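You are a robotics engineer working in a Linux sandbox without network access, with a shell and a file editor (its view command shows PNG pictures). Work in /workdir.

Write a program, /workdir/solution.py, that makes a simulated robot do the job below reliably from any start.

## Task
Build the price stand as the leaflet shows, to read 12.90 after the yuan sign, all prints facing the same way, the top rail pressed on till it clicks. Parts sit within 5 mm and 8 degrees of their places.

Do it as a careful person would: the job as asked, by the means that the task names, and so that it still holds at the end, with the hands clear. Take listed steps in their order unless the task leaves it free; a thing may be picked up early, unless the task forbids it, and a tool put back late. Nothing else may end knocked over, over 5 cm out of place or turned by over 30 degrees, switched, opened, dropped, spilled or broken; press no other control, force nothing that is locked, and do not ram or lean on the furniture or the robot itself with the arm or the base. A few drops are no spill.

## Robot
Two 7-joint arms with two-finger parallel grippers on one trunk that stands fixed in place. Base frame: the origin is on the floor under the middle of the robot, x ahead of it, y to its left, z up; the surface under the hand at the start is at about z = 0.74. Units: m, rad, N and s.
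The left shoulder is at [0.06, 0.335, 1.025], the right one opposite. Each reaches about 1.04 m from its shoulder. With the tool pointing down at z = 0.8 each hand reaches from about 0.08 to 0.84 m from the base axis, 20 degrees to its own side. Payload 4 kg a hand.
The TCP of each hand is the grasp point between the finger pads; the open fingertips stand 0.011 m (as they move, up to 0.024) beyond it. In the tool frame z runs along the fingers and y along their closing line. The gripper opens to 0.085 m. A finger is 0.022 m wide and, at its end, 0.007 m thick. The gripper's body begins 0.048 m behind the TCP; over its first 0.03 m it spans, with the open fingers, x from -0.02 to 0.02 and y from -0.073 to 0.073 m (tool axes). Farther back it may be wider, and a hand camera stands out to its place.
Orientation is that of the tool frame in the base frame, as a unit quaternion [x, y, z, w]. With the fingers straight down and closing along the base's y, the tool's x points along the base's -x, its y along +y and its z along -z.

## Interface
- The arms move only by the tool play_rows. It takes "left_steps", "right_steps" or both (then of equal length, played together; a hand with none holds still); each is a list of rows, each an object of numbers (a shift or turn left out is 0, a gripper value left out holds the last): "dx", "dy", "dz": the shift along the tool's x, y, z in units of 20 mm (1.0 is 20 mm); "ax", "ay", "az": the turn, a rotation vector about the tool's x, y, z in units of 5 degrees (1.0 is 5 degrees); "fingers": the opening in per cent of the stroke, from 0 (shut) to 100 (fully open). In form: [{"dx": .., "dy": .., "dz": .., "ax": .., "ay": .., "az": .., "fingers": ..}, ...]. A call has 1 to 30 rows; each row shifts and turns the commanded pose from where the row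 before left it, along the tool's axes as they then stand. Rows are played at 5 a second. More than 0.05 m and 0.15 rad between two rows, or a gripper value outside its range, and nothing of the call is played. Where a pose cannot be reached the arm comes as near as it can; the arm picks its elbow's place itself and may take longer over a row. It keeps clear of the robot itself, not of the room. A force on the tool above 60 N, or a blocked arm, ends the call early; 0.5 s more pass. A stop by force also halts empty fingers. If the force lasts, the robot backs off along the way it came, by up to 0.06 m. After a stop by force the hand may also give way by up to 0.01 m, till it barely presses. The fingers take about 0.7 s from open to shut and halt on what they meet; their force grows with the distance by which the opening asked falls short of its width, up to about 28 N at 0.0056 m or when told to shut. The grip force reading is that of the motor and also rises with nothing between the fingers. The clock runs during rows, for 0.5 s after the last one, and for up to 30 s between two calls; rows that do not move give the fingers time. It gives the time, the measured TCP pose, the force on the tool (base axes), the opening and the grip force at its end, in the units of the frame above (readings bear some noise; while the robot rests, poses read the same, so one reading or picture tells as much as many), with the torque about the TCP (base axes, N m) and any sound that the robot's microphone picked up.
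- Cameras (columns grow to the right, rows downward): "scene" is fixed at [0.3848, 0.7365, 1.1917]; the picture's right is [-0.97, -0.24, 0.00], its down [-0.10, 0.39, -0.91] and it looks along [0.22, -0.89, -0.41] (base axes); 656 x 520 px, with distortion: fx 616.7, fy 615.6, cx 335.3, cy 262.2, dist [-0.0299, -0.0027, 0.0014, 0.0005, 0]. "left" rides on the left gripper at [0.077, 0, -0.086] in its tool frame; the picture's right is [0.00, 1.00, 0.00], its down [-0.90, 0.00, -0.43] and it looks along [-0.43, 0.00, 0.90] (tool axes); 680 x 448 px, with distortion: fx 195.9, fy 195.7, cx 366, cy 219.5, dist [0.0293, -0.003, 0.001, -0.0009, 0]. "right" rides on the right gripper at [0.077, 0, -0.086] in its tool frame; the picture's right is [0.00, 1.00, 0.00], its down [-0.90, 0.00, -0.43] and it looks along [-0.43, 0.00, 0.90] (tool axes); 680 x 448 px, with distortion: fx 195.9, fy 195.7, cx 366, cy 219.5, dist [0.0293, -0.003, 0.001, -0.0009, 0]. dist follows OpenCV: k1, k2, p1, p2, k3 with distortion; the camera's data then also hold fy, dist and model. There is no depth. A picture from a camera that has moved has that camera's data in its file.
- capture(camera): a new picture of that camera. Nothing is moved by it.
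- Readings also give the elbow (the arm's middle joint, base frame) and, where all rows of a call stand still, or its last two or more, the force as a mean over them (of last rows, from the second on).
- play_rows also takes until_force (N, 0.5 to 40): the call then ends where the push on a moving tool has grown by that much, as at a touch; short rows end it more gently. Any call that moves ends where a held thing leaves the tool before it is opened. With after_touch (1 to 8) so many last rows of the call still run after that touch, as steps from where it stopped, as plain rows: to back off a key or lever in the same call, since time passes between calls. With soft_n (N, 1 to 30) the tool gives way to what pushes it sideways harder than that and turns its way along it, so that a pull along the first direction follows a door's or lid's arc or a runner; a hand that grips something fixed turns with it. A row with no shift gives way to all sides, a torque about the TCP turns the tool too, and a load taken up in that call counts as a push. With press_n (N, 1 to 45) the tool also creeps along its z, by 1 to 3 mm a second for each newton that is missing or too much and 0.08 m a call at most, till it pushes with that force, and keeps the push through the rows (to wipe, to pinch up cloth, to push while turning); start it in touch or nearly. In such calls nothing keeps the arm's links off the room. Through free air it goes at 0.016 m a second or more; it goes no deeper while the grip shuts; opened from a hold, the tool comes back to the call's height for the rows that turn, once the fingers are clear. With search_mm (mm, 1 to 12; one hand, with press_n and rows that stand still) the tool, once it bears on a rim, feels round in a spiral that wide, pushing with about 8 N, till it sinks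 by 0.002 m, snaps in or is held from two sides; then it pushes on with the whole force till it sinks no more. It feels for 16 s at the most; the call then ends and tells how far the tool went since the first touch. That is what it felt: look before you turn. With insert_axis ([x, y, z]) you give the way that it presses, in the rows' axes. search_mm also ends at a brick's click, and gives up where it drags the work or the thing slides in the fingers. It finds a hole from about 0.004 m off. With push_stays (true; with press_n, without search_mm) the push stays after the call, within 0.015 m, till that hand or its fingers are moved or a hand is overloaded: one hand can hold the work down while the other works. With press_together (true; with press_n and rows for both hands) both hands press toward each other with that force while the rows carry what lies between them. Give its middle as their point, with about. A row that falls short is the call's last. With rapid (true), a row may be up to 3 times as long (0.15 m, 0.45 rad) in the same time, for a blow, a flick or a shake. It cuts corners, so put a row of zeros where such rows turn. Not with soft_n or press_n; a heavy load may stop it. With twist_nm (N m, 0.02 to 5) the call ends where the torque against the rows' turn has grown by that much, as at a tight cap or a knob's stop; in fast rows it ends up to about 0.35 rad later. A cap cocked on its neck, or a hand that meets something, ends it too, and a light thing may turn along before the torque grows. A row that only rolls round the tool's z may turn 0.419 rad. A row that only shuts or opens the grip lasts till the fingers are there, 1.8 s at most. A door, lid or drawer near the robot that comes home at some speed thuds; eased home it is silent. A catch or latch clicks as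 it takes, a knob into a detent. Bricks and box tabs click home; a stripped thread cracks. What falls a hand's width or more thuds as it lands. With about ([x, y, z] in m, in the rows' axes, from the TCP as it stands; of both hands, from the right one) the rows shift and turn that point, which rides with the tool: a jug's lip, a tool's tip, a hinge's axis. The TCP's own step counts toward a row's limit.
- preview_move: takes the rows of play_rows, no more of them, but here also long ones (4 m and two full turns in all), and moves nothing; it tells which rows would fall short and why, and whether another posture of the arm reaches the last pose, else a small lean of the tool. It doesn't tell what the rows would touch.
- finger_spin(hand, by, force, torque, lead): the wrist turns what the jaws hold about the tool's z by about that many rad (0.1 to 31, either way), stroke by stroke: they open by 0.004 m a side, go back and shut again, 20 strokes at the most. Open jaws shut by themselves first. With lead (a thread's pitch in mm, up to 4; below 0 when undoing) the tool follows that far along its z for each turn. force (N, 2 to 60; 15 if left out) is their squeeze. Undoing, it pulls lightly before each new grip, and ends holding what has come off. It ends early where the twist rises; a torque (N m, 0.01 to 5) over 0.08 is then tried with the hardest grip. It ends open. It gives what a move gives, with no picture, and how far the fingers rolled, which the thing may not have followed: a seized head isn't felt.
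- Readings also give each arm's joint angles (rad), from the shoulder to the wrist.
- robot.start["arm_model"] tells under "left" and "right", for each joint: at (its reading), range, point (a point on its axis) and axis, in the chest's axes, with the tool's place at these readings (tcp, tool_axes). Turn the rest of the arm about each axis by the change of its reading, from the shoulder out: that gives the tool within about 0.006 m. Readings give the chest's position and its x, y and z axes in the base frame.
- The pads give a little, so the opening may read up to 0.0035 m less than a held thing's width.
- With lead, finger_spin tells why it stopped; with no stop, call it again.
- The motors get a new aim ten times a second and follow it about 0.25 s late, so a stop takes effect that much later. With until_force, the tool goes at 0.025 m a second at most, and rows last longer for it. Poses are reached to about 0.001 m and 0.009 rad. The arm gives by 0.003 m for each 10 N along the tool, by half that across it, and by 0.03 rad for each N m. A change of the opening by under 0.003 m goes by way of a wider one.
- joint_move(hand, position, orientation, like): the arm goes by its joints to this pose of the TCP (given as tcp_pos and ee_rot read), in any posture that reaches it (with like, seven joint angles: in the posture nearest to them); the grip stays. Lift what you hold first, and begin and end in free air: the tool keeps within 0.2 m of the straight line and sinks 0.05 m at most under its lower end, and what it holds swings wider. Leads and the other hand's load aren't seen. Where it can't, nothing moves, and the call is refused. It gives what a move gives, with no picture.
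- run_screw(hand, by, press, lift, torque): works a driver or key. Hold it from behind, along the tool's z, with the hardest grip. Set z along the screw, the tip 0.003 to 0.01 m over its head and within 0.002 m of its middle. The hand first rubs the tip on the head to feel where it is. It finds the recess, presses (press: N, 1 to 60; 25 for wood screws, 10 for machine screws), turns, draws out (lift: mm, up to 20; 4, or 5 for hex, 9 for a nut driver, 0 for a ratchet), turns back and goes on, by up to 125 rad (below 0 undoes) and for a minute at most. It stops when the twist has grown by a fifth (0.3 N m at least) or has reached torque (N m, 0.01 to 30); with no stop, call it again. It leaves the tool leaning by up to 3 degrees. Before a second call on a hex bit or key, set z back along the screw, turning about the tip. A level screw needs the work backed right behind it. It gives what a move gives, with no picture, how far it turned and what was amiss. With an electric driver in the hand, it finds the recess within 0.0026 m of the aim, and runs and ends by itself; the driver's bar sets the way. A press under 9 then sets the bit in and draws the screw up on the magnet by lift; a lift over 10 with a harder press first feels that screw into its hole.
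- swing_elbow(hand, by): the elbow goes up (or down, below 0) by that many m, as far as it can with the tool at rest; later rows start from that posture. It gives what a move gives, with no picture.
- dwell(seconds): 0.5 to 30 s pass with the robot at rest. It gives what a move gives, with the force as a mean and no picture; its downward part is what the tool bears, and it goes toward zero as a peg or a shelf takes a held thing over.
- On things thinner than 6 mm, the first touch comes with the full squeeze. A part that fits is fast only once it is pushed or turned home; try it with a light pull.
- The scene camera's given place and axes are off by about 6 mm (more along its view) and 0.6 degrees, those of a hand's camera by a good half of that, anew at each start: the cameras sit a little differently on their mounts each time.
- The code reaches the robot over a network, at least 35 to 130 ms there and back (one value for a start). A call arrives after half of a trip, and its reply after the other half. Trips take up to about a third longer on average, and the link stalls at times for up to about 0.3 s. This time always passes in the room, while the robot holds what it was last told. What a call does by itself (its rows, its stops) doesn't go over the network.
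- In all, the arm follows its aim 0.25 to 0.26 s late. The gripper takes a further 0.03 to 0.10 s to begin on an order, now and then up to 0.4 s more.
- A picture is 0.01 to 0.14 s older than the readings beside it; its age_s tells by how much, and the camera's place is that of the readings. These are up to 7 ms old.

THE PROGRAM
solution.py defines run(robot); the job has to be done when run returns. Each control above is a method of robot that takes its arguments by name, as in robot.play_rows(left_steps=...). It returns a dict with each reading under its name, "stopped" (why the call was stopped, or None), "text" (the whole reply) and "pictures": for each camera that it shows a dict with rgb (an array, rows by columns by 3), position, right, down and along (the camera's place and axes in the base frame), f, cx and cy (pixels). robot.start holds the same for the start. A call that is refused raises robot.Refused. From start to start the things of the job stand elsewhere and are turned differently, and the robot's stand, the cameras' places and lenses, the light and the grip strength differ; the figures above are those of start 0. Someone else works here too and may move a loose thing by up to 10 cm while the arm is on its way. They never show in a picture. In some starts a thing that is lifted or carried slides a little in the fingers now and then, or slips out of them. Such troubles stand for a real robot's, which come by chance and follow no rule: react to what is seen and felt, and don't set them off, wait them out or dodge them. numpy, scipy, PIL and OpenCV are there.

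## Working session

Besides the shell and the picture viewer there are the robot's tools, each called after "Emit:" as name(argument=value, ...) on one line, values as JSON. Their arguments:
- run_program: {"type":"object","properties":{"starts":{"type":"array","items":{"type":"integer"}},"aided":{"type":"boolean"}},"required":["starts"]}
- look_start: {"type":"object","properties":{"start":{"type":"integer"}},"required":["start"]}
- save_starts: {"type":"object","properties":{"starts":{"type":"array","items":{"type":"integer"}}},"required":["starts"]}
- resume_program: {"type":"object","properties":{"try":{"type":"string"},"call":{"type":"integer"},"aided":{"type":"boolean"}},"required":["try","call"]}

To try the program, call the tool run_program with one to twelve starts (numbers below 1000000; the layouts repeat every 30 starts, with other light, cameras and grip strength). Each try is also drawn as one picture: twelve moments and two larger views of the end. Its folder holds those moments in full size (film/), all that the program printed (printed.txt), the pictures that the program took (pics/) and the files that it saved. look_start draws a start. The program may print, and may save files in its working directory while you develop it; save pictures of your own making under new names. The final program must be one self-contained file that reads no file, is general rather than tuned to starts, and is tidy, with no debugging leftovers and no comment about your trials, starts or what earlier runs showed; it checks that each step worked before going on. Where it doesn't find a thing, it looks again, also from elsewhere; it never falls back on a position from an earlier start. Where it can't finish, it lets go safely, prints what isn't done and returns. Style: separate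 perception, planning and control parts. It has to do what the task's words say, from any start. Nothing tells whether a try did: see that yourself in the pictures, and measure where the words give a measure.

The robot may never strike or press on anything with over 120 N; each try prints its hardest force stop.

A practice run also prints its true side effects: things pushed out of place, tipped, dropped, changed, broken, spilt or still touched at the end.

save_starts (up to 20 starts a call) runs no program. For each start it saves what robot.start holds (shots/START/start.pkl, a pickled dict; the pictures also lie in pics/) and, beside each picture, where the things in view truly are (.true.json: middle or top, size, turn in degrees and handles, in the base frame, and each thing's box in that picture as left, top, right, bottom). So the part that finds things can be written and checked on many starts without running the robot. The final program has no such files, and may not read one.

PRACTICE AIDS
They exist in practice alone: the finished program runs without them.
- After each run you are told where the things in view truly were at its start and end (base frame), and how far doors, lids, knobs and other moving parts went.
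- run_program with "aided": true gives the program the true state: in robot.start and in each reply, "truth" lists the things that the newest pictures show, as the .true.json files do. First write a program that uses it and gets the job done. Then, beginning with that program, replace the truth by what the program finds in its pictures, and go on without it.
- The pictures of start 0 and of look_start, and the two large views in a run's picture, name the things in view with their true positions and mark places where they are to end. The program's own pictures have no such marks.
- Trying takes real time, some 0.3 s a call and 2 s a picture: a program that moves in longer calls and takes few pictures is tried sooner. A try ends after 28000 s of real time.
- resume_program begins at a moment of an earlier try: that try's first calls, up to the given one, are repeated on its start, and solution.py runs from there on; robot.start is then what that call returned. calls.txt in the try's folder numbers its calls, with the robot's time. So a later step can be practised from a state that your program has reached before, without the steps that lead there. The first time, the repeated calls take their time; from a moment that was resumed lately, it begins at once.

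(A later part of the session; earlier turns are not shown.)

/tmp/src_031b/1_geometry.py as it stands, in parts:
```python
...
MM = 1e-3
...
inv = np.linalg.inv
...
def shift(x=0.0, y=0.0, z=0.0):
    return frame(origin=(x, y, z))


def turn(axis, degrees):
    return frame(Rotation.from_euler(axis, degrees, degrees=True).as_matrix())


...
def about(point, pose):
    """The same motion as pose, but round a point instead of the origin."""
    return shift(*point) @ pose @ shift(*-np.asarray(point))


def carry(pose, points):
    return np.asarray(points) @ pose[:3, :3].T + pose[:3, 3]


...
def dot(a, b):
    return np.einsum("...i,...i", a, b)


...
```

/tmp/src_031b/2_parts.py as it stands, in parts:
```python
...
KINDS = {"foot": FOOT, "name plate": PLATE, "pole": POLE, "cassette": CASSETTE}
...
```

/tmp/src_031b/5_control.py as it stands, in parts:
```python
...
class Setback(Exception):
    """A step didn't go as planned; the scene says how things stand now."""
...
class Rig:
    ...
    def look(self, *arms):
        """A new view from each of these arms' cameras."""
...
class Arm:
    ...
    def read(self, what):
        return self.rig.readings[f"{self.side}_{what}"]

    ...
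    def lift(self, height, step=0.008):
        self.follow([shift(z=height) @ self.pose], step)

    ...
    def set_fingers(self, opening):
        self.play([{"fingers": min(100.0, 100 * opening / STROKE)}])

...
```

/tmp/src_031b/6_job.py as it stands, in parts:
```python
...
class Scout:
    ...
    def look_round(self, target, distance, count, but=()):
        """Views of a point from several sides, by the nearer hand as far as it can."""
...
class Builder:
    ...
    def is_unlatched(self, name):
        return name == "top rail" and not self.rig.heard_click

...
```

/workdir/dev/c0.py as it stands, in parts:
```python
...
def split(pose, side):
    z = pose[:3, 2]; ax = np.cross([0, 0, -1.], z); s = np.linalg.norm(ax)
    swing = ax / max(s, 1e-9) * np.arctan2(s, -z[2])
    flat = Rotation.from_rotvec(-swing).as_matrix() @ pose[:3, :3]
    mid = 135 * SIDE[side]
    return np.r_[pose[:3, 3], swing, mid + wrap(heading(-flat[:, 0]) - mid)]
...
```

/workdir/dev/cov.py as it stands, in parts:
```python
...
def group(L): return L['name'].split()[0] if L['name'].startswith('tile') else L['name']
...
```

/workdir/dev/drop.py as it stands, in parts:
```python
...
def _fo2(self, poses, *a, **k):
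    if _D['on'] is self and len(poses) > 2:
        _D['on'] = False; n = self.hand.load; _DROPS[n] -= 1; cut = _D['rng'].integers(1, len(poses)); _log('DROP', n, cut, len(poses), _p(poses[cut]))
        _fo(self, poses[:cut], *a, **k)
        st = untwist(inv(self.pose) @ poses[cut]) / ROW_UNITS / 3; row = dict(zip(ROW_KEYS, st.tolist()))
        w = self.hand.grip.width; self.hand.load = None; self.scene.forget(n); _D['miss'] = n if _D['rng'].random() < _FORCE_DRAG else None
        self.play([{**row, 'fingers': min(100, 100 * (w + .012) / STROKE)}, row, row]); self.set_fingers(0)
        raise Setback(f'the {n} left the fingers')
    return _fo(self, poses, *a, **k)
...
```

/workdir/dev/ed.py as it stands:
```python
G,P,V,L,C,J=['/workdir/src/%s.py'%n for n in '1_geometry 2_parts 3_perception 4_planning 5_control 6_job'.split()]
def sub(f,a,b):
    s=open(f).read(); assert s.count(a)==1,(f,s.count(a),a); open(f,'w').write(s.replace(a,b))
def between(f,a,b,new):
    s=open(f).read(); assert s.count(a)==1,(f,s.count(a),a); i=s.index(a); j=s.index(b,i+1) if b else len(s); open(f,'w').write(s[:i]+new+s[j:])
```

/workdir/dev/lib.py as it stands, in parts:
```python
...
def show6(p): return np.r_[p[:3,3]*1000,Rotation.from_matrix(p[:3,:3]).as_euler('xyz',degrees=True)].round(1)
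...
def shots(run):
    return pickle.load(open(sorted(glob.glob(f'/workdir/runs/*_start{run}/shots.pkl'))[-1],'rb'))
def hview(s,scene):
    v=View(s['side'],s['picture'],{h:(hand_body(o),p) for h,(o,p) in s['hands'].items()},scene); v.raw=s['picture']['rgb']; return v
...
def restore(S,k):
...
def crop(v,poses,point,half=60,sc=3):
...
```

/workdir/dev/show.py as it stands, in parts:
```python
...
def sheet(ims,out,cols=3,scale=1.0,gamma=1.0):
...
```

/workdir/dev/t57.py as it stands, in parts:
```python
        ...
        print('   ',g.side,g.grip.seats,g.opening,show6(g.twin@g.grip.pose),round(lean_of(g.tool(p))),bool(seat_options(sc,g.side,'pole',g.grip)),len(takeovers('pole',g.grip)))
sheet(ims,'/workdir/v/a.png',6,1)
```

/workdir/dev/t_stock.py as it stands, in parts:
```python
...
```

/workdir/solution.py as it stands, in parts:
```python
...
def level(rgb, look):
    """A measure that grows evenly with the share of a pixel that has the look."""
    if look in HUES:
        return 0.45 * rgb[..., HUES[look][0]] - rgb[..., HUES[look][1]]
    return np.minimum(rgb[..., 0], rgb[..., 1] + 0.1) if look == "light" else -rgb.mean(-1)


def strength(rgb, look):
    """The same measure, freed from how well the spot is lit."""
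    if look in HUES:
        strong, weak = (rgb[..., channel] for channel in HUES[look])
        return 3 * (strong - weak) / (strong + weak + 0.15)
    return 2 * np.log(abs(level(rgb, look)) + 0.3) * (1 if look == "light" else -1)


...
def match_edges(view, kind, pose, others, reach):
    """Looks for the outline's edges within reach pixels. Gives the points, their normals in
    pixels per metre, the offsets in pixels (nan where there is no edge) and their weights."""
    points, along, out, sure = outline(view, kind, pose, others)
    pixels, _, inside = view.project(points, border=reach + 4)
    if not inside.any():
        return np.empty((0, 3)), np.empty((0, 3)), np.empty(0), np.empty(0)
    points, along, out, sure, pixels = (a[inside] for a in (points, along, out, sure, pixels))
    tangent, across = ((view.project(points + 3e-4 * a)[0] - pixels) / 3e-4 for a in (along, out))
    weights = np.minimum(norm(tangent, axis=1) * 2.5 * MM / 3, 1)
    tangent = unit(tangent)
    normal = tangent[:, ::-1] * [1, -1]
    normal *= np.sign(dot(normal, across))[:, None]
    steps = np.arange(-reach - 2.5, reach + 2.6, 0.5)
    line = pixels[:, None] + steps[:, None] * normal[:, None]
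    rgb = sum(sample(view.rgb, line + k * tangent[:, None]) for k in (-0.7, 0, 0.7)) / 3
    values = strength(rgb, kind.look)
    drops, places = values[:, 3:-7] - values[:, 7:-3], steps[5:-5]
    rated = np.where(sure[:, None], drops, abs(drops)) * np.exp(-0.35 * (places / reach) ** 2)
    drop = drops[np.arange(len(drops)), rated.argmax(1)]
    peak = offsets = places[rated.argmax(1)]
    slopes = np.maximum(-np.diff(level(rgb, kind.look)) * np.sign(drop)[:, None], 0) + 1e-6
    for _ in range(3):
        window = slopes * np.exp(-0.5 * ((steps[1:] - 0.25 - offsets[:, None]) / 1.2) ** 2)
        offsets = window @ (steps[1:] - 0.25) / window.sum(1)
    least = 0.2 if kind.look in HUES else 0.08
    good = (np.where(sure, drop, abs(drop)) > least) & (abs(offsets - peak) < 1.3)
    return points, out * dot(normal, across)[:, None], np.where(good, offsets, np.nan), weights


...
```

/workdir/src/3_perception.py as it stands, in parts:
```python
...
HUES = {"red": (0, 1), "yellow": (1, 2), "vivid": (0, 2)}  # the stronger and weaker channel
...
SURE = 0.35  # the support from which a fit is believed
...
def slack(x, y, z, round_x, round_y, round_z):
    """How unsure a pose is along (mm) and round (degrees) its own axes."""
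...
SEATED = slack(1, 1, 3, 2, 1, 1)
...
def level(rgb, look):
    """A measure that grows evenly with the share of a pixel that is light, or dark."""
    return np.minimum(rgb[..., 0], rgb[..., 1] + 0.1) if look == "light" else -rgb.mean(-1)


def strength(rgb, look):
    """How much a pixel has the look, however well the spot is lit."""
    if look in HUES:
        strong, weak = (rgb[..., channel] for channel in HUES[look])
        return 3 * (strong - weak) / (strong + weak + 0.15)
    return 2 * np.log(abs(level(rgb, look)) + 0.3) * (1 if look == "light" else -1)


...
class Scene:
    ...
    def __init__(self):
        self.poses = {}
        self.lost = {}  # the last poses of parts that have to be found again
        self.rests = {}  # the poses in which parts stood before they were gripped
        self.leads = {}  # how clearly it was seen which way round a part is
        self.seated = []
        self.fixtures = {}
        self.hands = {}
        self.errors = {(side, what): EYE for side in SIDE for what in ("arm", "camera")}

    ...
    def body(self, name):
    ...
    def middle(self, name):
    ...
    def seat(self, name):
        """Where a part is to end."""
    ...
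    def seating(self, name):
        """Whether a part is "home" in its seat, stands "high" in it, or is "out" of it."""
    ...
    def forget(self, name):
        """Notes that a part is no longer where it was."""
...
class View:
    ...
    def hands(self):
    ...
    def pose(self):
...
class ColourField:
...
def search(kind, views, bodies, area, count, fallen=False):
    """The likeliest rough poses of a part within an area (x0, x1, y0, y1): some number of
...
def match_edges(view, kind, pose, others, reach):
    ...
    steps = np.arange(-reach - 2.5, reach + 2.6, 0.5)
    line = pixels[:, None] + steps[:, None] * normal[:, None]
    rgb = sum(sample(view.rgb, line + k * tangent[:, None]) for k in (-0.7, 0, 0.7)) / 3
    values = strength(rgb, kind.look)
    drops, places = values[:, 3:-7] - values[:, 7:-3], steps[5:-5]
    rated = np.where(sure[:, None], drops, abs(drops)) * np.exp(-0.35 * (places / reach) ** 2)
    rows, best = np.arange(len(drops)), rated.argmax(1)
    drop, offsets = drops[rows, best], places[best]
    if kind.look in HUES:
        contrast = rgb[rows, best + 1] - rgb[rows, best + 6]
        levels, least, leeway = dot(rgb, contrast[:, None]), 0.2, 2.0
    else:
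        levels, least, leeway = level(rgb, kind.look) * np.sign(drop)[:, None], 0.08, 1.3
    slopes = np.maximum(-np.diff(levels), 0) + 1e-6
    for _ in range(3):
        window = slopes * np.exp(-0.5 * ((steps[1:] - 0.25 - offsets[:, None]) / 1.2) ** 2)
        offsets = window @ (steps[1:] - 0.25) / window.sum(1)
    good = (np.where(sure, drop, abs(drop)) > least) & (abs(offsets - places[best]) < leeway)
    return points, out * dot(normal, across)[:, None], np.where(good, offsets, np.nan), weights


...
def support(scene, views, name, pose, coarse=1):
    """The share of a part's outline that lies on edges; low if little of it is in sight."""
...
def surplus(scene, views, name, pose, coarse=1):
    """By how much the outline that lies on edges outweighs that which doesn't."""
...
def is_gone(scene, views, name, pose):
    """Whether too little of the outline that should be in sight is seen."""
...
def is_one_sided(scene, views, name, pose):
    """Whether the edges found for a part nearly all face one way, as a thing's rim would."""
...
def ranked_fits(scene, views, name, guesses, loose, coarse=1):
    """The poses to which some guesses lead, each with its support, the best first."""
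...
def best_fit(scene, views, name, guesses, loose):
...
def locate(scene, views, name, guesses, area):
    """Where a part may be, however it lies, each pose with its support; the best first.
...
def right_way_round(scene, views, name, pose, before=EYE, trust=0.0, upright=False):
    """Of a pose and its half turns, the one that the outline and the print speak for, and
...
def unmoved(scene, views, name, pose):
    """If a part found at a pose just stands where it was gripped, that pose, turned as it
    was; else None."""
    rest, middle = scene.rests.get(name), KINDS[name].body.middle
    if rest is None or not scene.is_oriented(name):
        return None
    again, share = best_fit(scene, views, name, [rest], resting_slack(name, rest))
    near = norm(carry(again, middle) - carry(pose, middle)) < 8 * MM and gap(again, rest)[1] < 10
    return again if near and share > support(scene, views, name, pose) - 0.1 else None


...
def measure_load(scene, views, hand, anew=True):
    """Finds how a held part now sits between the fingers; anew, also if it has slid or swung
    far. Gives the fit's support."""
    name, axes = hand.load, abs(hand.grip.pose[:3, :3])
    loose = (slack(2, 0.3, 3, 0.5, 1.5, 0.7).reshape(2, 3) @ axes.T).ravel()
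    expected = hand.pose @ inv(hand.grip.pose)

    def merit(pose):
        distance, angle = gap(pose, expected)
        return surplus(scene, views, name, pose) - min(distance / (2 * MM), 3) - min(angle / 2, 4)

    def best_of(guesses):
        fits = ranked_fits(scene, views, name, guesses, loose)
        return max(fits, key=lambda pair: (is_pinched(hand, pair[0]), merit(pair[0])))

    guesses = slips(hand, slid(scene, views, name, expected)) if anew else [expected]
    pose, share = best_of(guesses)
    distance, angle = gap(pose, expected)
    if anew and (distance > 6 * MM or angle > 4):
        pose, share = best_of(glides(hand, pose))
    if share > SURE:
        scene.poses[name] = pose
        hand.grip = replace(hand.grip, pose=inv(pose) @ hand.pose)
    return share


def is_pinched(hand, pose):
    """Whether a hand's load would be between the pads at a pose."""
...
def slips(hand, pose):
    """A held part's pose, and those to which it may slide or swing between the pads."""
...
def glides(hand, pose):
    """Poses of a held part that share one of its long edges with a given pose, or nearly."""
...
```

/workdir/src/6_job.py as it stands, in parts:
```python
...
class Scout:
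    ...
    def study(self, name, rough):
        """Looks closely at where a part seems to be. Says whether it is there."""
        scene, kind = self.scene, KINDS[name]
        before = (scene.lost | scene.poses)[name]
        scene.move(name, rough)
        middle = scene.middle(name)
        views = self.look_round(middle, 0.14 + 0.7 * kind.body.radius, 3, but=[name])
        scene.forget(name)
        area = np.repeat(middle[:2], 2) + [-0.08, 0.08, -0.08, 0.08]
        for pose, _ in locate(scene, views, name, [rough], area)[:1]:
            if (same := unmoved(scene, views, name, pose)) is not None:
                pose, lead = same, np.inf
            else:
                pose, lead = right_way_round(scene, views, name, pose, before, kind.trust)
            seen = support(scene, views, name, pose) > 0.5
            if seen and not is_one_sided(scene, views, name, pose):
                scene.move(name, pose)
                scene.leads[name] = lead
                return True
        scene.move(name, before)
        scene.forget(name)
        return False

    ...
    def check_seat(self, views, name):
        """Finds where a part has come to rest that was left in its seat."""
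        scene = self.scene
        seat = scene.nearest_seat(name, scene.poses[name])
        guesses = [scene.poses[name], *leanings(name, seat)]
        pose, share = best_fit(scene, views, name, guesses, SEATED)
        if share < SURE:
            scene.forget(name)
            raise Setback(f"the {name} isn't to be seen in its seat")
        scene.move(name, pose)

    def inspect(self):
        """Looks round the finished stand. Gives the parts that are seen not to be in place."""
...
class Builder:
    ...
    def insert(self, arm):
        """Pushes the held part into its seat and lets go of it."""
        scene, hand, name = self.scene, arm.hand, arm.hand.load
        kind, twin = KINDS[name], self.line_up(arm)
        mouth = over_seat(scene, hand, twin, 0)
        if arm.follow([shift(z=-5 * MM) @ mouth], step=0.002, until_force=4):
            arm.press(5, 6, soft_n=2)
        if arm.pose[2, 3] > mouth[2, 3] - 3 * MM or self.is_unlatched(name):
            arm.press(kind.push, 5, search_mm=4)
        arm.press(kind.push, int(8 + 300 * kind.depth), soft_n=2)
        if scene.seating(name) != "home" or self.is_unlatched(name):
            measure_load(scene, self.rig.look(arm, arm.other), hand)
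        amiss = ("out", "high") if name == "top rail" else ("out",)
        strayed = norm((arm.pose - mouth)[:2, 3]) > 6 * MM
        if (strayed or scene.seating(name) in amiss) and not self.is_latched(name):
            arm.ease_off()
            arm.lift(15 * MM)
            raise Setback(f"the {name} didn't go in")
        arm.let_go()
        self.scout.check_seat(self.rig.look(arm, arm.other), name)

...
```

```bash
cd /workdir && python3 - <<'E'
exec(open('/workdir/dev/ed.py').read())
sub(V,'''    """A measure that grows evenly with the share of a pixel that is light, or dark."""
''','''    """A measure that grows evenly with the share of a pixel that has the look."""
    if look in HUES:
        return 0.45 * rgb[..., HUES[look][0]] - rgb[..., HUES[look][1]]
''')
sub(V,'''    """How much a pixel has the look, however well the spot is lit."""
''','''    """The same measure, freed from how well the spot is lit."""
''')
sub(V,'''    if kind.look in HUES:
        contrast = rgb[rows, best + 1] - rgb[rows, best + 6]
        levels, least, leeway = dot(rgb, contrast[:, None]), 0.2, 2.0
    else:
        levels, least, leeway = level(rgb, kind.look) * np.sign(drop)[:, None], 0.08, 1.3
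''','''    if kind.look == "yellow":  # what lies beside a tile may be lighter or darker than it
        contrast = rgb[rows, best + 1] - rgb[rows, best + 6]
        levels, leeway = dot(rgb, contrast[:, None]), 2.0
    else:
        levels, leeway = level(rgb, kind.look) * np.sign(drop)[:, None], 1.3
''')
sub(V,'''    good = (np.where(sure''','''    least = 0.2 if kind.look in HUES else 0.08
    good = (np.where(sure''')
E
export OMP_NUM_THREADS=1; timeout 570 python3 dev/t_stock.py /workdir/src > /tmp/o1 2>&1 &
cat > /tmp/a.py <<'E'
exec(open('/workdir/dev/lib.py').read())
S=shots(458); sc=restore(S,99); V=[hview(S[k],sc) for k in (98,99)]; hand=sc.hands['right']
exp=hand.pose@inv(hand.grip.pose)
print(show6(hand.grip.pose),hand.opening)
best=[]
for dx in range(-30,31,6):
  for dz in range(0,45,5):
    for a in (-20,0,20):
        g=hand.pose@shift(dx*MM,0,dz*MM)@about(20*MM*Z,turn('y',a))@inv(hand.pose)@exp
        best.append((surplus(sc,V,'star',g,3),dx,dz,a,g))
best.sort(key=lambda e:-e[0])
for s,dx,dz,a,g in best[:6]:
    p,sh=best_fit(sc,V,'star',[g],slack(3,.5,3,1,3,1)); print(round(s,1),dx,dz,a,round(sh,2),show6(inv(exp)@p),is_pinched(hand,p))
E
python3 /tmp/a.py; wait; cat /tmp/o1
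```

```text
[ -0.2   0.   68.3 180.    0.    0. ] 0.004
19.5 6 30 0 0.62 [  3.9   0.2 -29.4   0.6  -1.7   1. ] True
18.4 0 30 0 0.61 [  3.4   0.3 -29.4   0.2  -1.5   1. ] True
-11.4 -6 30 20 0.26 [ 10.2  -0.  -28.   -0.  -18.3   0. ] True
-18.7 6 25 0 0.61 [  3.9   0.2 -29.4   0.5  -1.7   1. ] True
-19.0 6 35 -20 0.33 [ -7.1   0.6 -28.3  -2.6  15.3   1.4] False
-20.3 6 20 20 0.15 [ 25.4   0.1 -14.7   0.  -23.2   0.1] True
210 []
223 []
222 []
219 []
220 []
224 []
212 []
232 []
213 []
217 []
237 []
239 []
foot 12 sup 0.84 min 0.77 [-0.15 -0.54 -0.15  0.25] [1.04 1.23 0.19 0.1 ]
pole 12 sup 0.64 min 0.54 [-0.16 -0.08  0.18  1.98] [1.04 0.95 0.1  2.08]
cassette 12 sup 0.90 min 0.87 [ 0.65  0.28 -0.04  0.49] [1.11 0.97 0.23 0.21]
tile 84 sup 0.77 min 0.64 [ 0.4  -0.54 -0.13  0.56] [0.88 0.91 0.23 0.42]
star 12 sup 0.84 min 0.74 [ 0.35 -1.24  0.27  1.12] [1.1  0.98 0.18 0.4 ]
name 12 sup 0.85 min 0.77 [-0.05  0.25  0.08  0.28] [1.12 0.91 0.18 0.1 ]
top 12 sup 0.90 min 0.83 [0.19 0.16 1.4  1.21] [1.03 1.04 1.92 0.68]
```

```bash
cd /workdir && python3 - <<'E'
exec(open('/workdir/dev/ed.py').read())
sub(V,'''    if anew and (distance > 6 * MM or angle > 4):
''','''    if anew and (distance > 6 * MM or angle > 4 or share < SURE):
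''')
sub(V,'''        self.rests = {}  # the poses in which parts stood before they were gripped
''','''        self.rests = {}  # the poses in which parts were last gripped or let go
''')
sub(V,'''    """If a part found at a pose just stands where it was gripped, that pose, turned as it
    was; else None."""
''','''    """If a part found at a pose just stands where it was gripped or let go, that pose,
    turned as it was; else None."""
''')
sub(C,'''        self.hand.load = None
        self.set_fingers(self.hand.grip.width + spare)
''','''        name, self.hand.load = self.hand.load, None
        self.scene.rests[name] = self.scene.poses[name]
        self.set_fingers(self.hand.grip.width + spare)
''')
sub(J,'''            if (same := unmoved(scene, views, name, pose)) is not None:
                pose, lead = same, np.inf
            else:
                pose, lead = right_way_round(scene, views, name, pose, before, kind.trust)
            seen = support(scene, views, name, pose) > 0.5
            if seen and not is_one_sided(scene, views, name, pose):
''','''            if (same := unmoved(scene, views, name, pose)) is not None:
                pose, lead, plausible = same, np.inf, True
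            else:
                pose, lead = right_way_round(scene, views, name, pose, before, kind.trust)
                plausible = not is_one_sided(scene, views, name, pose)
            if plausible and support(scene, views, name, pose) > 0.5:
''')
sub(J,'''        pose, share = best_fit(scene, views, name, guesses, SEATED)
        if share < SURE:
            scene.forget(name)
''','''        pose, share = best_fit(scene, views, name, guesses, SEATED)
        if share < SURE and not is_gone(scene, views, name, pose):
            views = self.look_round(scene.middle(name), 0.2, 2, but=[name])
            pose, share = best_fit(scene, views, name, guesses, SEATED)
        if share < SURE:
            scene.forget(name)
''')
E
cat > /tmp/a.py <<'E'
exec(open('/workdir/dev/lib.py').read())
S=shots(458); sc=restore(S,99); V=[hview(S[k],sc) for k in (98,99)]; hand=sc.hands['right']
exp=hand.pose@inv(hand.grip.pose); t=time.time()
print(measure_load(sc,V,hand),show6(inv(exp)@sc.poses['star']),time.time()-t)
S=shots(450); n='tile 0'; held=S[102]['poses'][n]
import re
for l in open('/workdir/runs/031_start450/log.txt'):
    m=re.search(r'way round tile 0 \[([\d, ]+)\]',l)
    if m:
        ks=[int(x) for x in m.group(1).split(',')]; sc=restore(S,ks[-1]); V=[hview(S[k],sc) for k in ks]; rough=sc.poses[n]; sc.rests[n]=held; mid=sc.middle(n); sc.forget(n)
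        p,s=locate(sc,V,n,[rough],np.repeat(mid[:2],2)+[-.08,.08,-.08,.08])[0]; u=unmoved(sc,V,n,p); seat=sc.seat(n)
        print(ks,round(s,2),show6(inv(seat)@p),None if u is None else (show6(inv(seat)@u),round(support(sc,V,n,u),2)),is_one_sided(sc,V,n,p),best_fit(sc,V,n,[held,seat],SEATED)[1])
E
python3 /tmp/a.py
```

```text
0.11207359850039805 [ 0.  0.  0. -0.  0.  0.] 7.3159685134887695
[107, 108, 109] 0.76 [ 0.5 -4.3 -2.1 -4.6  1.  -0.6] (array([ 1.7,  1.3, -1.6,  0.3,  0. ,  0.9]), np.float64(0.75)) False 0.783527875889777
[129, 130, 131] 0.85 [ 0.5 -4.4 -2.4 -5.6  0.8  0. ] (array([ 1.5,  1.8, -2.3,  0.2, -0. ,  0.3]), np.float64(0.78)) True 0.8398780541919252
[151, 152, 153] 0.83 [ -0.1  -4.2  -2.    5.4  -1.1 179.9] (array([ 0.9,  1.8, -1.9,  0.2, -0. ,  0.2]), np.float64(0.81)) True 0.823023662809183
[173, 174, 175] 0.84 [   0.5   -1.8   -2.2    3.2   -0.8 -179.8] (array([ 1.3,  1.8, -2.1,  0.2, -0. ,  0.3]), np.float64(0.83)) True 0.8426857333528217
[195, 196, 197] 0.83 [ 1.4 -0.1 -2.3 -1.3  0.3  0.1] (array([ 1.7,  1.4, -2.1,  0.2, -0. ,  0.2]), np.float64(0.82)) True 0.8320964912296934
[217, 218, 219] 0.82 [ 1.6  0.5 -2.5 -0.6 -0.1  0. ] (array([ 1.5,  1.2, -1.9,  0.2,  0. ,  0.2]), np.float64(0.81)) True 0.811541539662486
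```

```bash
cd /workdir && python3 - <<'E'
exec(open('/workdir/dev/ed.py').read())
sub(V,'''    if anew and (distance > 6 * MM or angle > 4 or share < SURE):
        pose, share = best_of(glides(hand, pose))
''','''    if anew and (distance > 6 * MM or angle > 4):
        pose, share = best_of(glides(hand, pose))
    if anew and share < SURE:
        pose, share = best_of([pose, *glides(hand, expected)])
''')
E
cat > /tmp/a.py <<'E'
exec(open('/workdir/dev/lib.py').read())
S=shots(458); sc=restore(S,99); V=[hview(S[k],sc) for k in (98,99)]; hand=sc.hands['right']
exp=hand.pose@inv(hand.grip.pose); t=time.time()
loose = (slack(2, 0.3, 3, 0.5, 1.5, 0.7).reshape(2, 3) @ abs(hand.grip.pose[:3, :3]).T).ravel()
for p,s in ranked_fits(sc,V,'star',glides(hand,exp),loose)[:3]+ranked_fits(sc,V,'star',slips(hand,exp),loose)[:3]: print(round(s,2),show6(inv(exp)@p),surplus(sc,V,'star',p),is_pinched(hand,p))
t=time.time();print(measure_load(sc,V,hand),show6(inv(exp)@sc.poses['star']),time.time()-t)
E
python3 /tmp/a.py; grep -h " load " runs/0{23,24,25,29,31}_start*/log.txt | sed 's/.*load //' | awk '{n=$1; if($1=="tile"||$1=="name"||$1=="top") n=$1; for(i=1;i<=NF;i++) if($i=="slid"){a=$(i+1); gsub(/\(/,"",a); b=$(i+2); c=$(i+3); split(c,q,"|"); d=sqrt(a*a+b*b+q[1]*q[1]); if(d>5|| $(i+4)>4 || $(i+4)<-4) print n, $(i-1), a,b,c,$(i+4),$(i+5)}}'
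```

```text
0.6 [  2.9   0.1 -29.5  -0.   -1.3   0.5] 14.917149172034385 True
0.59 [  3.6   0.1 -29.3   0.   -1.8   0.5] 14.069082681542625 True
0.59 [  3.7   0.1 -29.1   0.   -1.9   0.5] 13.624137578714283 True
0.09 [  2.8   0.  -20.   -0.   -0.6  -0.1] -42.64466572010942 True
0.07 [-31.5  -0.1   5.8   0.   29.9   0. ] -50.370976005278436 True
0.06 [ 1.6  0.  -5.7 -0.  -0.3 -0.2] -45.600673093750764 True
0.598287881548173 [  2.9   0.1 -29.5  -0.   -1.3   0.5] 13.160198211669922
pole 0.56 9.7 0.3 -1.4|-1.1 -10.6 -0.1)
tile 0.68 4.0 -0.0 3.1|0.6 1.0 -0.3)
cassette 0.81 -0.3 -0.0 -9.8|-0.3 0.1 0.1)
name 0.76 5.0 1.9 0.4|0.3 -0.3 0.2)
cassette 0.83 0.3 -0.1 -20.8|-0.3 -0.2 0.2)
star 0.86 0.3 -0.3 -23.7|0.8 -0.5 1.1)
top 0.88 0.9 -0.2 -5.7|-1.2 0.1 -0.1)
pole 0.77 11.3 -0.1 1.0|0.1 -7.3 0.3)
pole 0.55 5.5 -0.0 -0.5|-0.0 -3.5 0.0)
pole 0.59 9.0 0.0 8.7|-0.3 2.5 0.0)
pole 0.66 -2.4 0.2 4.7|-0.2 2.8 -0.0)
pole 0.63 -2.4 0.0 31.2|0.0 0.1 -0.1)
pole 0.71 -0.0 -0.1 -23.1|-0.0 -4.5 0.1)
pole 0.71 0.6 -0.2 -25.3|0.4 -2.9 -0.0)
pole 0.64 -0.2 0.2 -14.6|-0.2 -0.9 -0.2)
```

```bash
cd /workdir && sed -n 71,119p runs/031_start450/log.txt | cut -c1-220
```

```text
 147.0  do_step  pole
 147.0    take_hold  pole
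 153.8      go left [ 556.   69.  861.    0.    0. -179.] j67 [ 60. -26.] ey 0.1938
 153.8      confirm pole [23] sup 0.51 moved (0.4 0.9 0.0|-0.0 -0.0 0.0) 
 153.8      close_on left pole grasp(left w16 o36 (0.0 0.0 74.1|180.0 0.0 180.0))
 154.9        . play_ left {'until_force': 8} [555.1  69.2 849.8] 0.0363 [0.3, 0.2, 0.4]  []
 157.8        . play_ left {'until_force': 5} [554.   69.3 819.5] 0.0363 [0.0, -0.4, -0.5]  []
 159.0        . play_ left {} [554.1  69.2 819.5] 0.016 [-0.4, 0.1, 0.7]  []
 160.4    insert  left
 160.4      NO WAY left [ 453.  -83.  890.    0.   -0. -175.]
 168.2      go right [ 360. -370. 1000.   -0.   -0.  -90.] j67 [64. 98.] ey -0.3408
 170.9      go left [ 453.  -83.  890.    0.   -0. -175.] j67 [ 65. -49.] ey 0.1136
 173.8      go right [ 611. -170.  880.   36.   21.  -90.] j67 [89. 94.] ey -0.3735
 173.8      confirm foot [24, 25] sup 0.86 moved (0.3 -0.8 -0.3|0.0 0.0 -0.0) 
 173.8      load pole [24, 25] sup 0.66 slid (-2.4 0.2 4.7|-0.2 2.8 -0.0)  off seat (-3.2 0.4 64.3|-0.3 2.6 0.0)
 177.2      . play_ left {'until_force': 8} [453.9 -81.9 865.8] 0.016 [-0.2, -0.3, -1.3]  []
 178.2      confirm foot [26, 27] sup 0.87 moved (0.0 -0.1 0.1|0.0 0.0 0.0) 
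 178.2      load pole [26, 27] sup 0.62 slid (-0.6 0.2 1.9|-0.0 1.5 -0.1)  off seat (-0.7 0.2 40.9|0.2 1.5 -0.1)
 179.3      . play_ left {'until_force': 8} [454.1 -82.7 864.9] 0.016 [-0.7, 0.3, 3.0]  []
 183.2      confirm foot [28, 29] sup 0.87 moved (0.1 -0.2 0.1|0.0 0.0 -0.0) 
 183.2      load pole [28, 29] sup 0.64 slid (0.8 -0.1 -1.3|0.2 -0.2 0.1)  off seat (0.1 0.2 39.2|0.4 0.1 0.3)
 184.7      . play_ left {'until_force': 4} [454.8 -82.8 864.9] 0.016 [-0.1, -0.6, 0.9]  []
 186.5      . play_ left {'press_n': 5} [455.1 -82.6 865. ] 0.016 [-0.5, 0.9, 3.5]  []
 192.6      . play_ left {'press_n': 10.0, 'search_mm': 4} [453.4 -82.3 831.7] 0.016 [-0.6, 0.1, 1.3]  ['the left went: [-0.0015, 0.0005, -0.0333]', 'stopped in row 5 (left hand): it sank and bears again, or is held from
 196.8      . play_ left {'press_n': 10.0} [453.3 -82.5 831.6] 0.016 [-0.9, 0.3, 8.9]  []
 196.8      load pole [30, 31] sup 0.63 slid (-2.4 0.0 31.2|0.0 0.1 -0.1)  off seat (-3.2 -0.0 37.3|0.7 3.7 0.0)
 202.3      . play_ left {'press_n': 2} [453.1 -82.5 831.7] 0.016 [1.8, -1.7, 1.6]  []
 203.3      SETBACK the pole didn't go in
 204.8    insert  left
 213.2      . swing left {} [453.5 -83.6 854.4] 0.0159 [2.3, 0.6, 2.1] [0.306, 0.1562, 1.3181] []
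 213.2      go left [453. -84. 853.   0.  -4.   5.] j67 [ 58. 112.] ey 0.1562
 213.2      confirm foot [32, 33] sup 0.74 moved (-0.1 -1.6 -0.0|-0.0 0.0 -0.1) 
 213.2      load pole [32, 33] sup 0.71 slid (-0.0 -0.1 -23.1|-0.0 -4.5 0.1)  off seat (1.9 0.1 37.0|0.3 -4.4 -0.3)
 220.1      . play_ left {'until_force': 8} [457.8 -82.6 854.7] 0.0159 [4.0, 1.3, -1.3]  []
 224.0      confirm foot [34, 35] sup 0.83 moved (0.0 3.2 0.3|0.0 0.0 0.1) 
 224.0      load pole [34, 35] sup 0.67 slid (1.6 -0.0 -1.1|0.0 -0.9 -0.0)  off seat (-2.0 0.0 38.3|0.1 -0.9 -0.1)
 225.0      . play_ left {'until_force': 8} [456.6 -82.8 856.3] 0.0159 [6.2, 1.5, 2.2]  []
 228.9      confirm foot [36, 37] sup 0.82 moved (0.1 -0.4 -0.3|0.0 -0.0 -0.1) 
 228.9      load pole [36, 37] sup 0.66 slid (0.4 -0.1 -0.2|0.2 -0.1 0.1)  off seat (-1.6 0.1 39.0|0.4 0.4 -0.1)
 230.0      . play_ left {'until_force': 8} [456.6 -82.8 857.2] 0.0159 [-6.0, 2.5, 0.5]  []
 232.9      confirm foot [38, 39] sup 0.84 moved (0.2 -0.0 0.1|0.0 -0.0 0.2) 
 232.9      load pole [38, 39] sup 0.67 slid (-1.3 -0.0 -0.3|0.0 1.0 0.1)  off seat (-1.3 -0.0 38.4|0.3 1.0 -0.1)
 234.0      . play_ left {'until_force': 8} [458.1 -82.3 857. ] 0.0159 [-8.2, 2.8, -0.1]  []
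 237.2      . play_ left {'until_force': 4} [458.4 -82.6 858.3] 0.0159 [0.3, 0.0, 0.0]  []
 238.9      . play_ left {'press_n': 5} [458.8 -82.6 845.8] 0.0159 [0.7, 0.4, -0.4]  []
 243.1      . play_ left {'press_n': 10.0} [459.1 -82.3 831.5] 0.0159 [-0.7, 1.1, 8.9]  []
 243.1      load pole [40, 41] sup 0.66 slid (-1.3 -0.1 1.5|0.0 0.7 0.1)  off seat (-0.7 0.3 14.0|-0.0 0.8 -0.4)
 247.0      check_seat pole [42, 43] sup 0.50 off seat (0.3 -0.5 -0.4|-1.2 0.8 0.1) home 
 247.0  do_step  cassette
```

```bash
cd /workdir && cat > /tmp/a.py <<'E'
exec(open('/workdir/dev/lib.py').read())
S=shots(450); ims=[]
for k in (25,29,31,33,39,41,43):
    sc=restore(S,k); kk=min(k+1,len(S)-1); v=hview(S[k],sc)
    p=S[k]['poses'].get('pole'); m=carry(p,KINDS['pole'].body.middle)
    im=cv2.resize(crop(v,{'pole':p},m,80,4),(400,400),interpolation=cv2.INTER_AREA); cv2.putText(im,str(k),(3,14),0,.5,(0,0,255)); ims.append(im)
sheet(ims,'/workdir/v/a.png',4,1)
E
python3 /tmp/a.py
```

```text
(no output)
```

View /workdir/v/a.png

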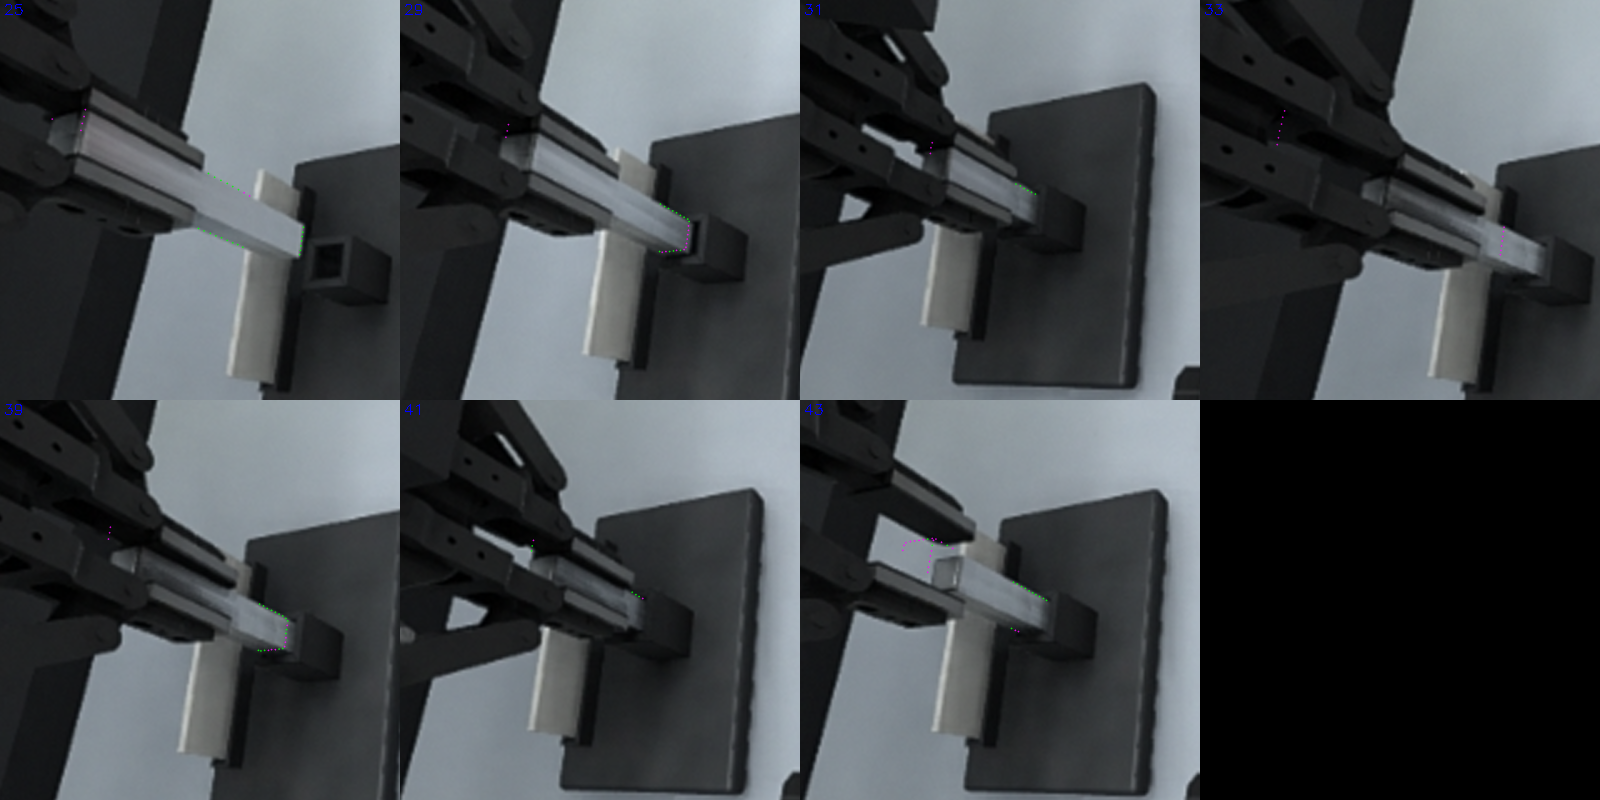

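```bash
cd /workdir && python3 - <<'E'
exec(open('/workdir/dev/ed.py').read())
sub(J,'''        if scene.seating(name) != "home" or self.is_unlatched(name):
            measure_load(scene, self.rig.look(arm, arm.other), hand)
        amiss = ("out", "high") if name == "top rail" else ("out",)
''','''        amiss = ("out", "high") if name == "top rail" else ("out",)
        if scene.seating(name) in amiss or self.is_unlatched(name):
            measure_load(scene, self.rig.look(arm, arm.other), hand)
''')
sub(J,'''            arm.lift(15 * MM)
            raise Setback(f"the {name} didn't go in")
''','''            arm.lift(max(mouth[2, 3] - arm.pose[2, 3], 0) + 15 * MM)
            raise Setback(f"the {name} didn't go in")
''')
E
grep -h -B1 -A3 " load " runs/0{23,24,25,29,31}_start*/log.txt | grep -A3 -B0 "press_n': [1-9][0-9]*\.0}" | grep " load " | cut -c1-170 | head -30; cat src/4_planning.py | sed -n 1,60p
```

```text
 309.2      load pole [43, 44] sup 0.70 slid (-1.0 0.3 2.4|-0.3 -0.1 -0.2) ERR [0.4 0.8 1.9] -90.4 off seat (0.3 1.3 60.5|-0.3 0.3 -0.3)
 618.6      load star [108, 109] sup 0.85 slid (-0.6 -0.0 0.8|0.1 -0.7 0.1)  off seat (-2.3 1.5 39.3|-0.9 -0.9 0.2)
 586.6      load star [107, 108] sup 0.87 slid (-1.1 0.1 0.9|-0.2 0.7 0.5)  off seat (-1.3 -2.6 38.1|1.0 0.6 0.9)
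 150.6      load pole [24, 25] sup 0.73 slid (-0.8 -0.2 2.0|0.2 -0.1 0.3)  off seat (-1.5 1.4 59.6|0.4 -0.4 0.7)
 193.4      load cassette [29, 30] sup 0.72 slid (0.5 -0.8 0.4|-0.7 -0.1 -0.5)  off seat (-0.6 0.2 55.3|-0.7 -0.1 -0.5)
 233.4      load tile yuan [36, 37] sup 0.73 slid (0.7 0.1 1.7|-0.2 -0.1 -0.1)  off seat (2.1 -1.4 69.5|0.8 -0.1 -0.2)
 348.7      load tile 9 [61, 62] sup 0.64 slid (0.1 -0.0 -0.8|-0.0 -0.1 -0.0)  off seat (-0.7 1.7 6.1|-0.3 -0.4 -0.0)
 221.3      load cassette [31, 32] sup 0.83 slid (0.1 0.1 0.9|0.6 0.1 0.1)  off seat (0.6 1.3 53.9|0.7 0.4 -0.2)
 472.9      load top rail [89, 90] sup 0.76 slid (0.0 0.1 -1.1|0.5 -0.3 0.2)  off seat (1.1 1.0 2.6|0.3 -1.0 0.3)
 679.3      load star [127, 128] sup 0.77 slid (-1.7 0.2 2.8|-0.4 -0.2 0.5)  off seat (1.3 0.0 36.8|0.2 -0.2 1.0)
 460.8      load star [87, 88] sup 0.78 slid (-0.5 -0.0 1.7|0.0 0.5 -0.1)  off seat (-0.7 -1.6 37.1|-0.3 0.4 0.1)
 626.0      load cassette [81, 82] sup 0.83 slid (0.3 -0.1 -20.8|-0.3 -0.2 0.2)  off seat (1.2 1.4 30.7|-1.0 0.1 -0.2)
 938.0      load star [138, 139] sup 0.86 slid (0.3 -0.3 -23.7|0.8 -0.5 1.1)  off seat (-0.5 -1.2 13.2|0.3 -0.4 1.4)
 443.0      load star [84, 85] sup 0.85 slid (0.6 0.3 1.0|-0.6 -0.1 -0.5)  off seat (0.2 1.4 39.7|-0.5 0.0 -0.4)
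 177.7      load cassette [29, 30] sup 0.07 slid (0.0 0.0 0.0|0.0 0.0 0.0)  off seat (0.4 1.1 -15.6|-0.3 0.1 -0.3)
 212.9      load cassette [35, 36] sup 0.07 slid (0.0 0.0 0.0|0.0 0.0 0.0)  off seat (-0.3 1.8 -15.4|0.1 -0.2 -0.4)
 637.7      load star [101, 102] sup 0.82 slid (0.4 0.3 0.8|-0.7 -0.1 -0.6)  off seat (-0.2 1.3 36.5|-0.0 -0.2 -0.5)
 435.9      load tile 1 [73, 74] sup 0.70 slid (0.6 -0.3 -0.8|0.9 -0.3 -0.4)  off seat (1.9 -0.9 67.0|0.9 0.3 -0.0)
 616.7      load top rail [115, 116] sup 0.89 slid (0.3 -1.0 -0.2|-4.7 -0.1 -0.0)  off seat (-1.0 2.8 0.1|-3.5 -0.7 -0.1)
 215.1      load pole [32, 33] sup 0.59 slid (9.0 0.0 8.7|-0.3 2.5 0.0)  off seat (-0.8 -0.6 6.4|-0.6 2.9 -0.1)
 513.9      load star [92, 93] sup 0.85 slid (-0.4 -0.1 1.5|-0.2 -0.3 1.4)  off seat (1.0 -2.1 40.3|-0.3 -0.4 1.3)
 287.0      load tile yuan [45, 46] sup 0.79 slid (0.2 0.2 1.6|-0.3 -0.2 -0.3)  off seat (-1.3 -1.6 67.6|-1.0 -0.6 0.4)
 560.6      load star [100, 101] sup 0.82 slid (-0.5 -0.4 1.7|0.9 0.0 1.5)  off seat (-0.9 -0.5 40.9|-0.0 -0.3 1.2)
 213.6      load cassette [33, 34] sup 0.75 slid (-0.5 -1.1 -0.5|-1.0 -0.1 -0.1)  off seat (0.3 -5.1 52.7|-1.3 -0.3 -0.2)
 268.9      load tile yuan [40, 41] sup 0.72 slid (-1.4 -0.2 1.4|0.4 -0.1 -0.1)  off seat (0.2 1.0 68.8|1.0 0.2 -0.5)
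 537.6      load top rail [90, 91] sup 0.85 slid (-0.7 0.1 -0.1|-0.6 0.7 -0.0)  off seat (-2.9 -1.2 -0.0|0.7 -1.7 -0.0)
 128.8      load name plate [15, 16] sup 0.81 slid (0.2 -0.0 0.8|0.2 0.4 -0.3)  off seat (1.4 -0.3 30.9|0.2 0.1 -0.6)
 273.8      load tile 1 [43, 44] sup 0.76 slid (0.4 -0.3 1.5|0.4 -0.3 -0.2)  off seat (2.0 -0.9 68.1|0.7 0.2 -0.1)
 400.3      load tile 0 [70, 71] sup 0.74 slid (0.3 -0.2 1.0|0.4 0.1 -0.1)  off seat (-2.2 -1.8 67.9|0.8 -0.4 -0.7)
 486.0      load star [86, 87] sup 0.88 slid (0.0 0.1 1.3|-0.2 -0.2 -0.6)  off seat (1.8 0.6 37.4|0.5 0.2 -1.2)
# ======================================================================================
# Planning
#
# Chooses grips, viewpoints, routes and free places from the scene alone; moves nothing.
# ======================================================================================

SHOULDER = np.array([0.06, 0.335, 1.025])
UPPER_ARM, FOREARM, WRIST_TO_TCP = 0.4208, 0.3143, 0.3095
APPROACH = 40 * MM  # from how far back a hand comes in to a grip
HOVER = 25 * MM  # how high a part first hangs over the mouth of its seat
WORK_ROOM = Body([box(-190, 190, -68, 92, 0, 900), box(-110, 110, -122, 0, 0, 900)], 50 * MM)


def elbow_and_wrist(side, poses):
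    """Their places, seen from the shoulder, for tool poses with the elbow at its highest."""
    wrist = poses[..., :3, 3] - WRIST_TO_TCP * poses[..., :3, 2] - SHOULDER * [1, SIDE[side], 1]
    distance, ahead = norm(wrist, axis=-1, keepdims=True), unit(wrist)
    along = np.minimum((UPPER_ARM**2 - FOREARM**2 + distance**2) / (2 * distance), UPPER_ARM)
    upward = unit(Z - ahead * ahead[..., 2:])
    return along * ahead + np.sqrt(UPPER_ARM**2 - along**2) * upward, wrist


def posture(side, poses):
    """For tool poses with the elbow up: the wrist's distance, its bend and its roll."""
    elbow, wrist = elbow_and_wrist(side, poses)
    forearm, hinge = unit(wrist - elbow), unit(np.cross(Z, wrist))
    axis = np.cross(forearm, poses[..., :3, 2])
    bend = np.arctan2(norm(axis, axis=-1), dot(forearm, poses[..., :3, 2]))
    bend = np.where(dot(unit(axis), hinge) > -0.2, bend, -bend)
    roll = np.arctan2(-SIDE[side] * dot(axis, poses[..., :3, 0]), -dot(axis, poses[..., :3, 1]))
    return norm(wrist, axis=-1), np.degrees(bend), np.degrees(roll)


def strain(side, poses):
    """A cost for tool poses that grows toward the arm's limits and is infinite beyond."""
    poses = np.asarray(poses)
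    distance, bend, roll = posture(side, poses)
    wrist = elbow_and_wrist(side, poses)[1]
    shares = np.array(
        [
            (distance - 0.68) / 0.047,
            (0.36 - distance) / 0.06,
            (bend - 100) / 13,
            (45 - bend) / 20,
            (abs(roll) - 125) / 35,
            (0.24 - wrist[..., 0]) / 0.08,
            (-0.04 - wrist[..., 1]) / 0.1 * (side == "right"),
        ]
    ).clip(0)
    return np.where(shares.max(0) > 1, np.inf, (shares**2).sum(0))


def coordinates(poses):
    """Tool poses as place, lean from straight down (2 numbers) and yaw."""
    z = poses[..., :3, 2]
    lean = unit(np.cross(-Z, z)) * np.arccos(np.clip(-z[..., 2:], -1, 1))
    upright = Rotation.from_rotvec(-lean).as_matrix() @ poses[..., :3, :3]
    yaw = np.arctan2(-upright[..., 1, :1], -upright[..., 0, :1])
    return np.concatenate([poses[..., :3, 3], lean[..., :2], yaw], -1)
```

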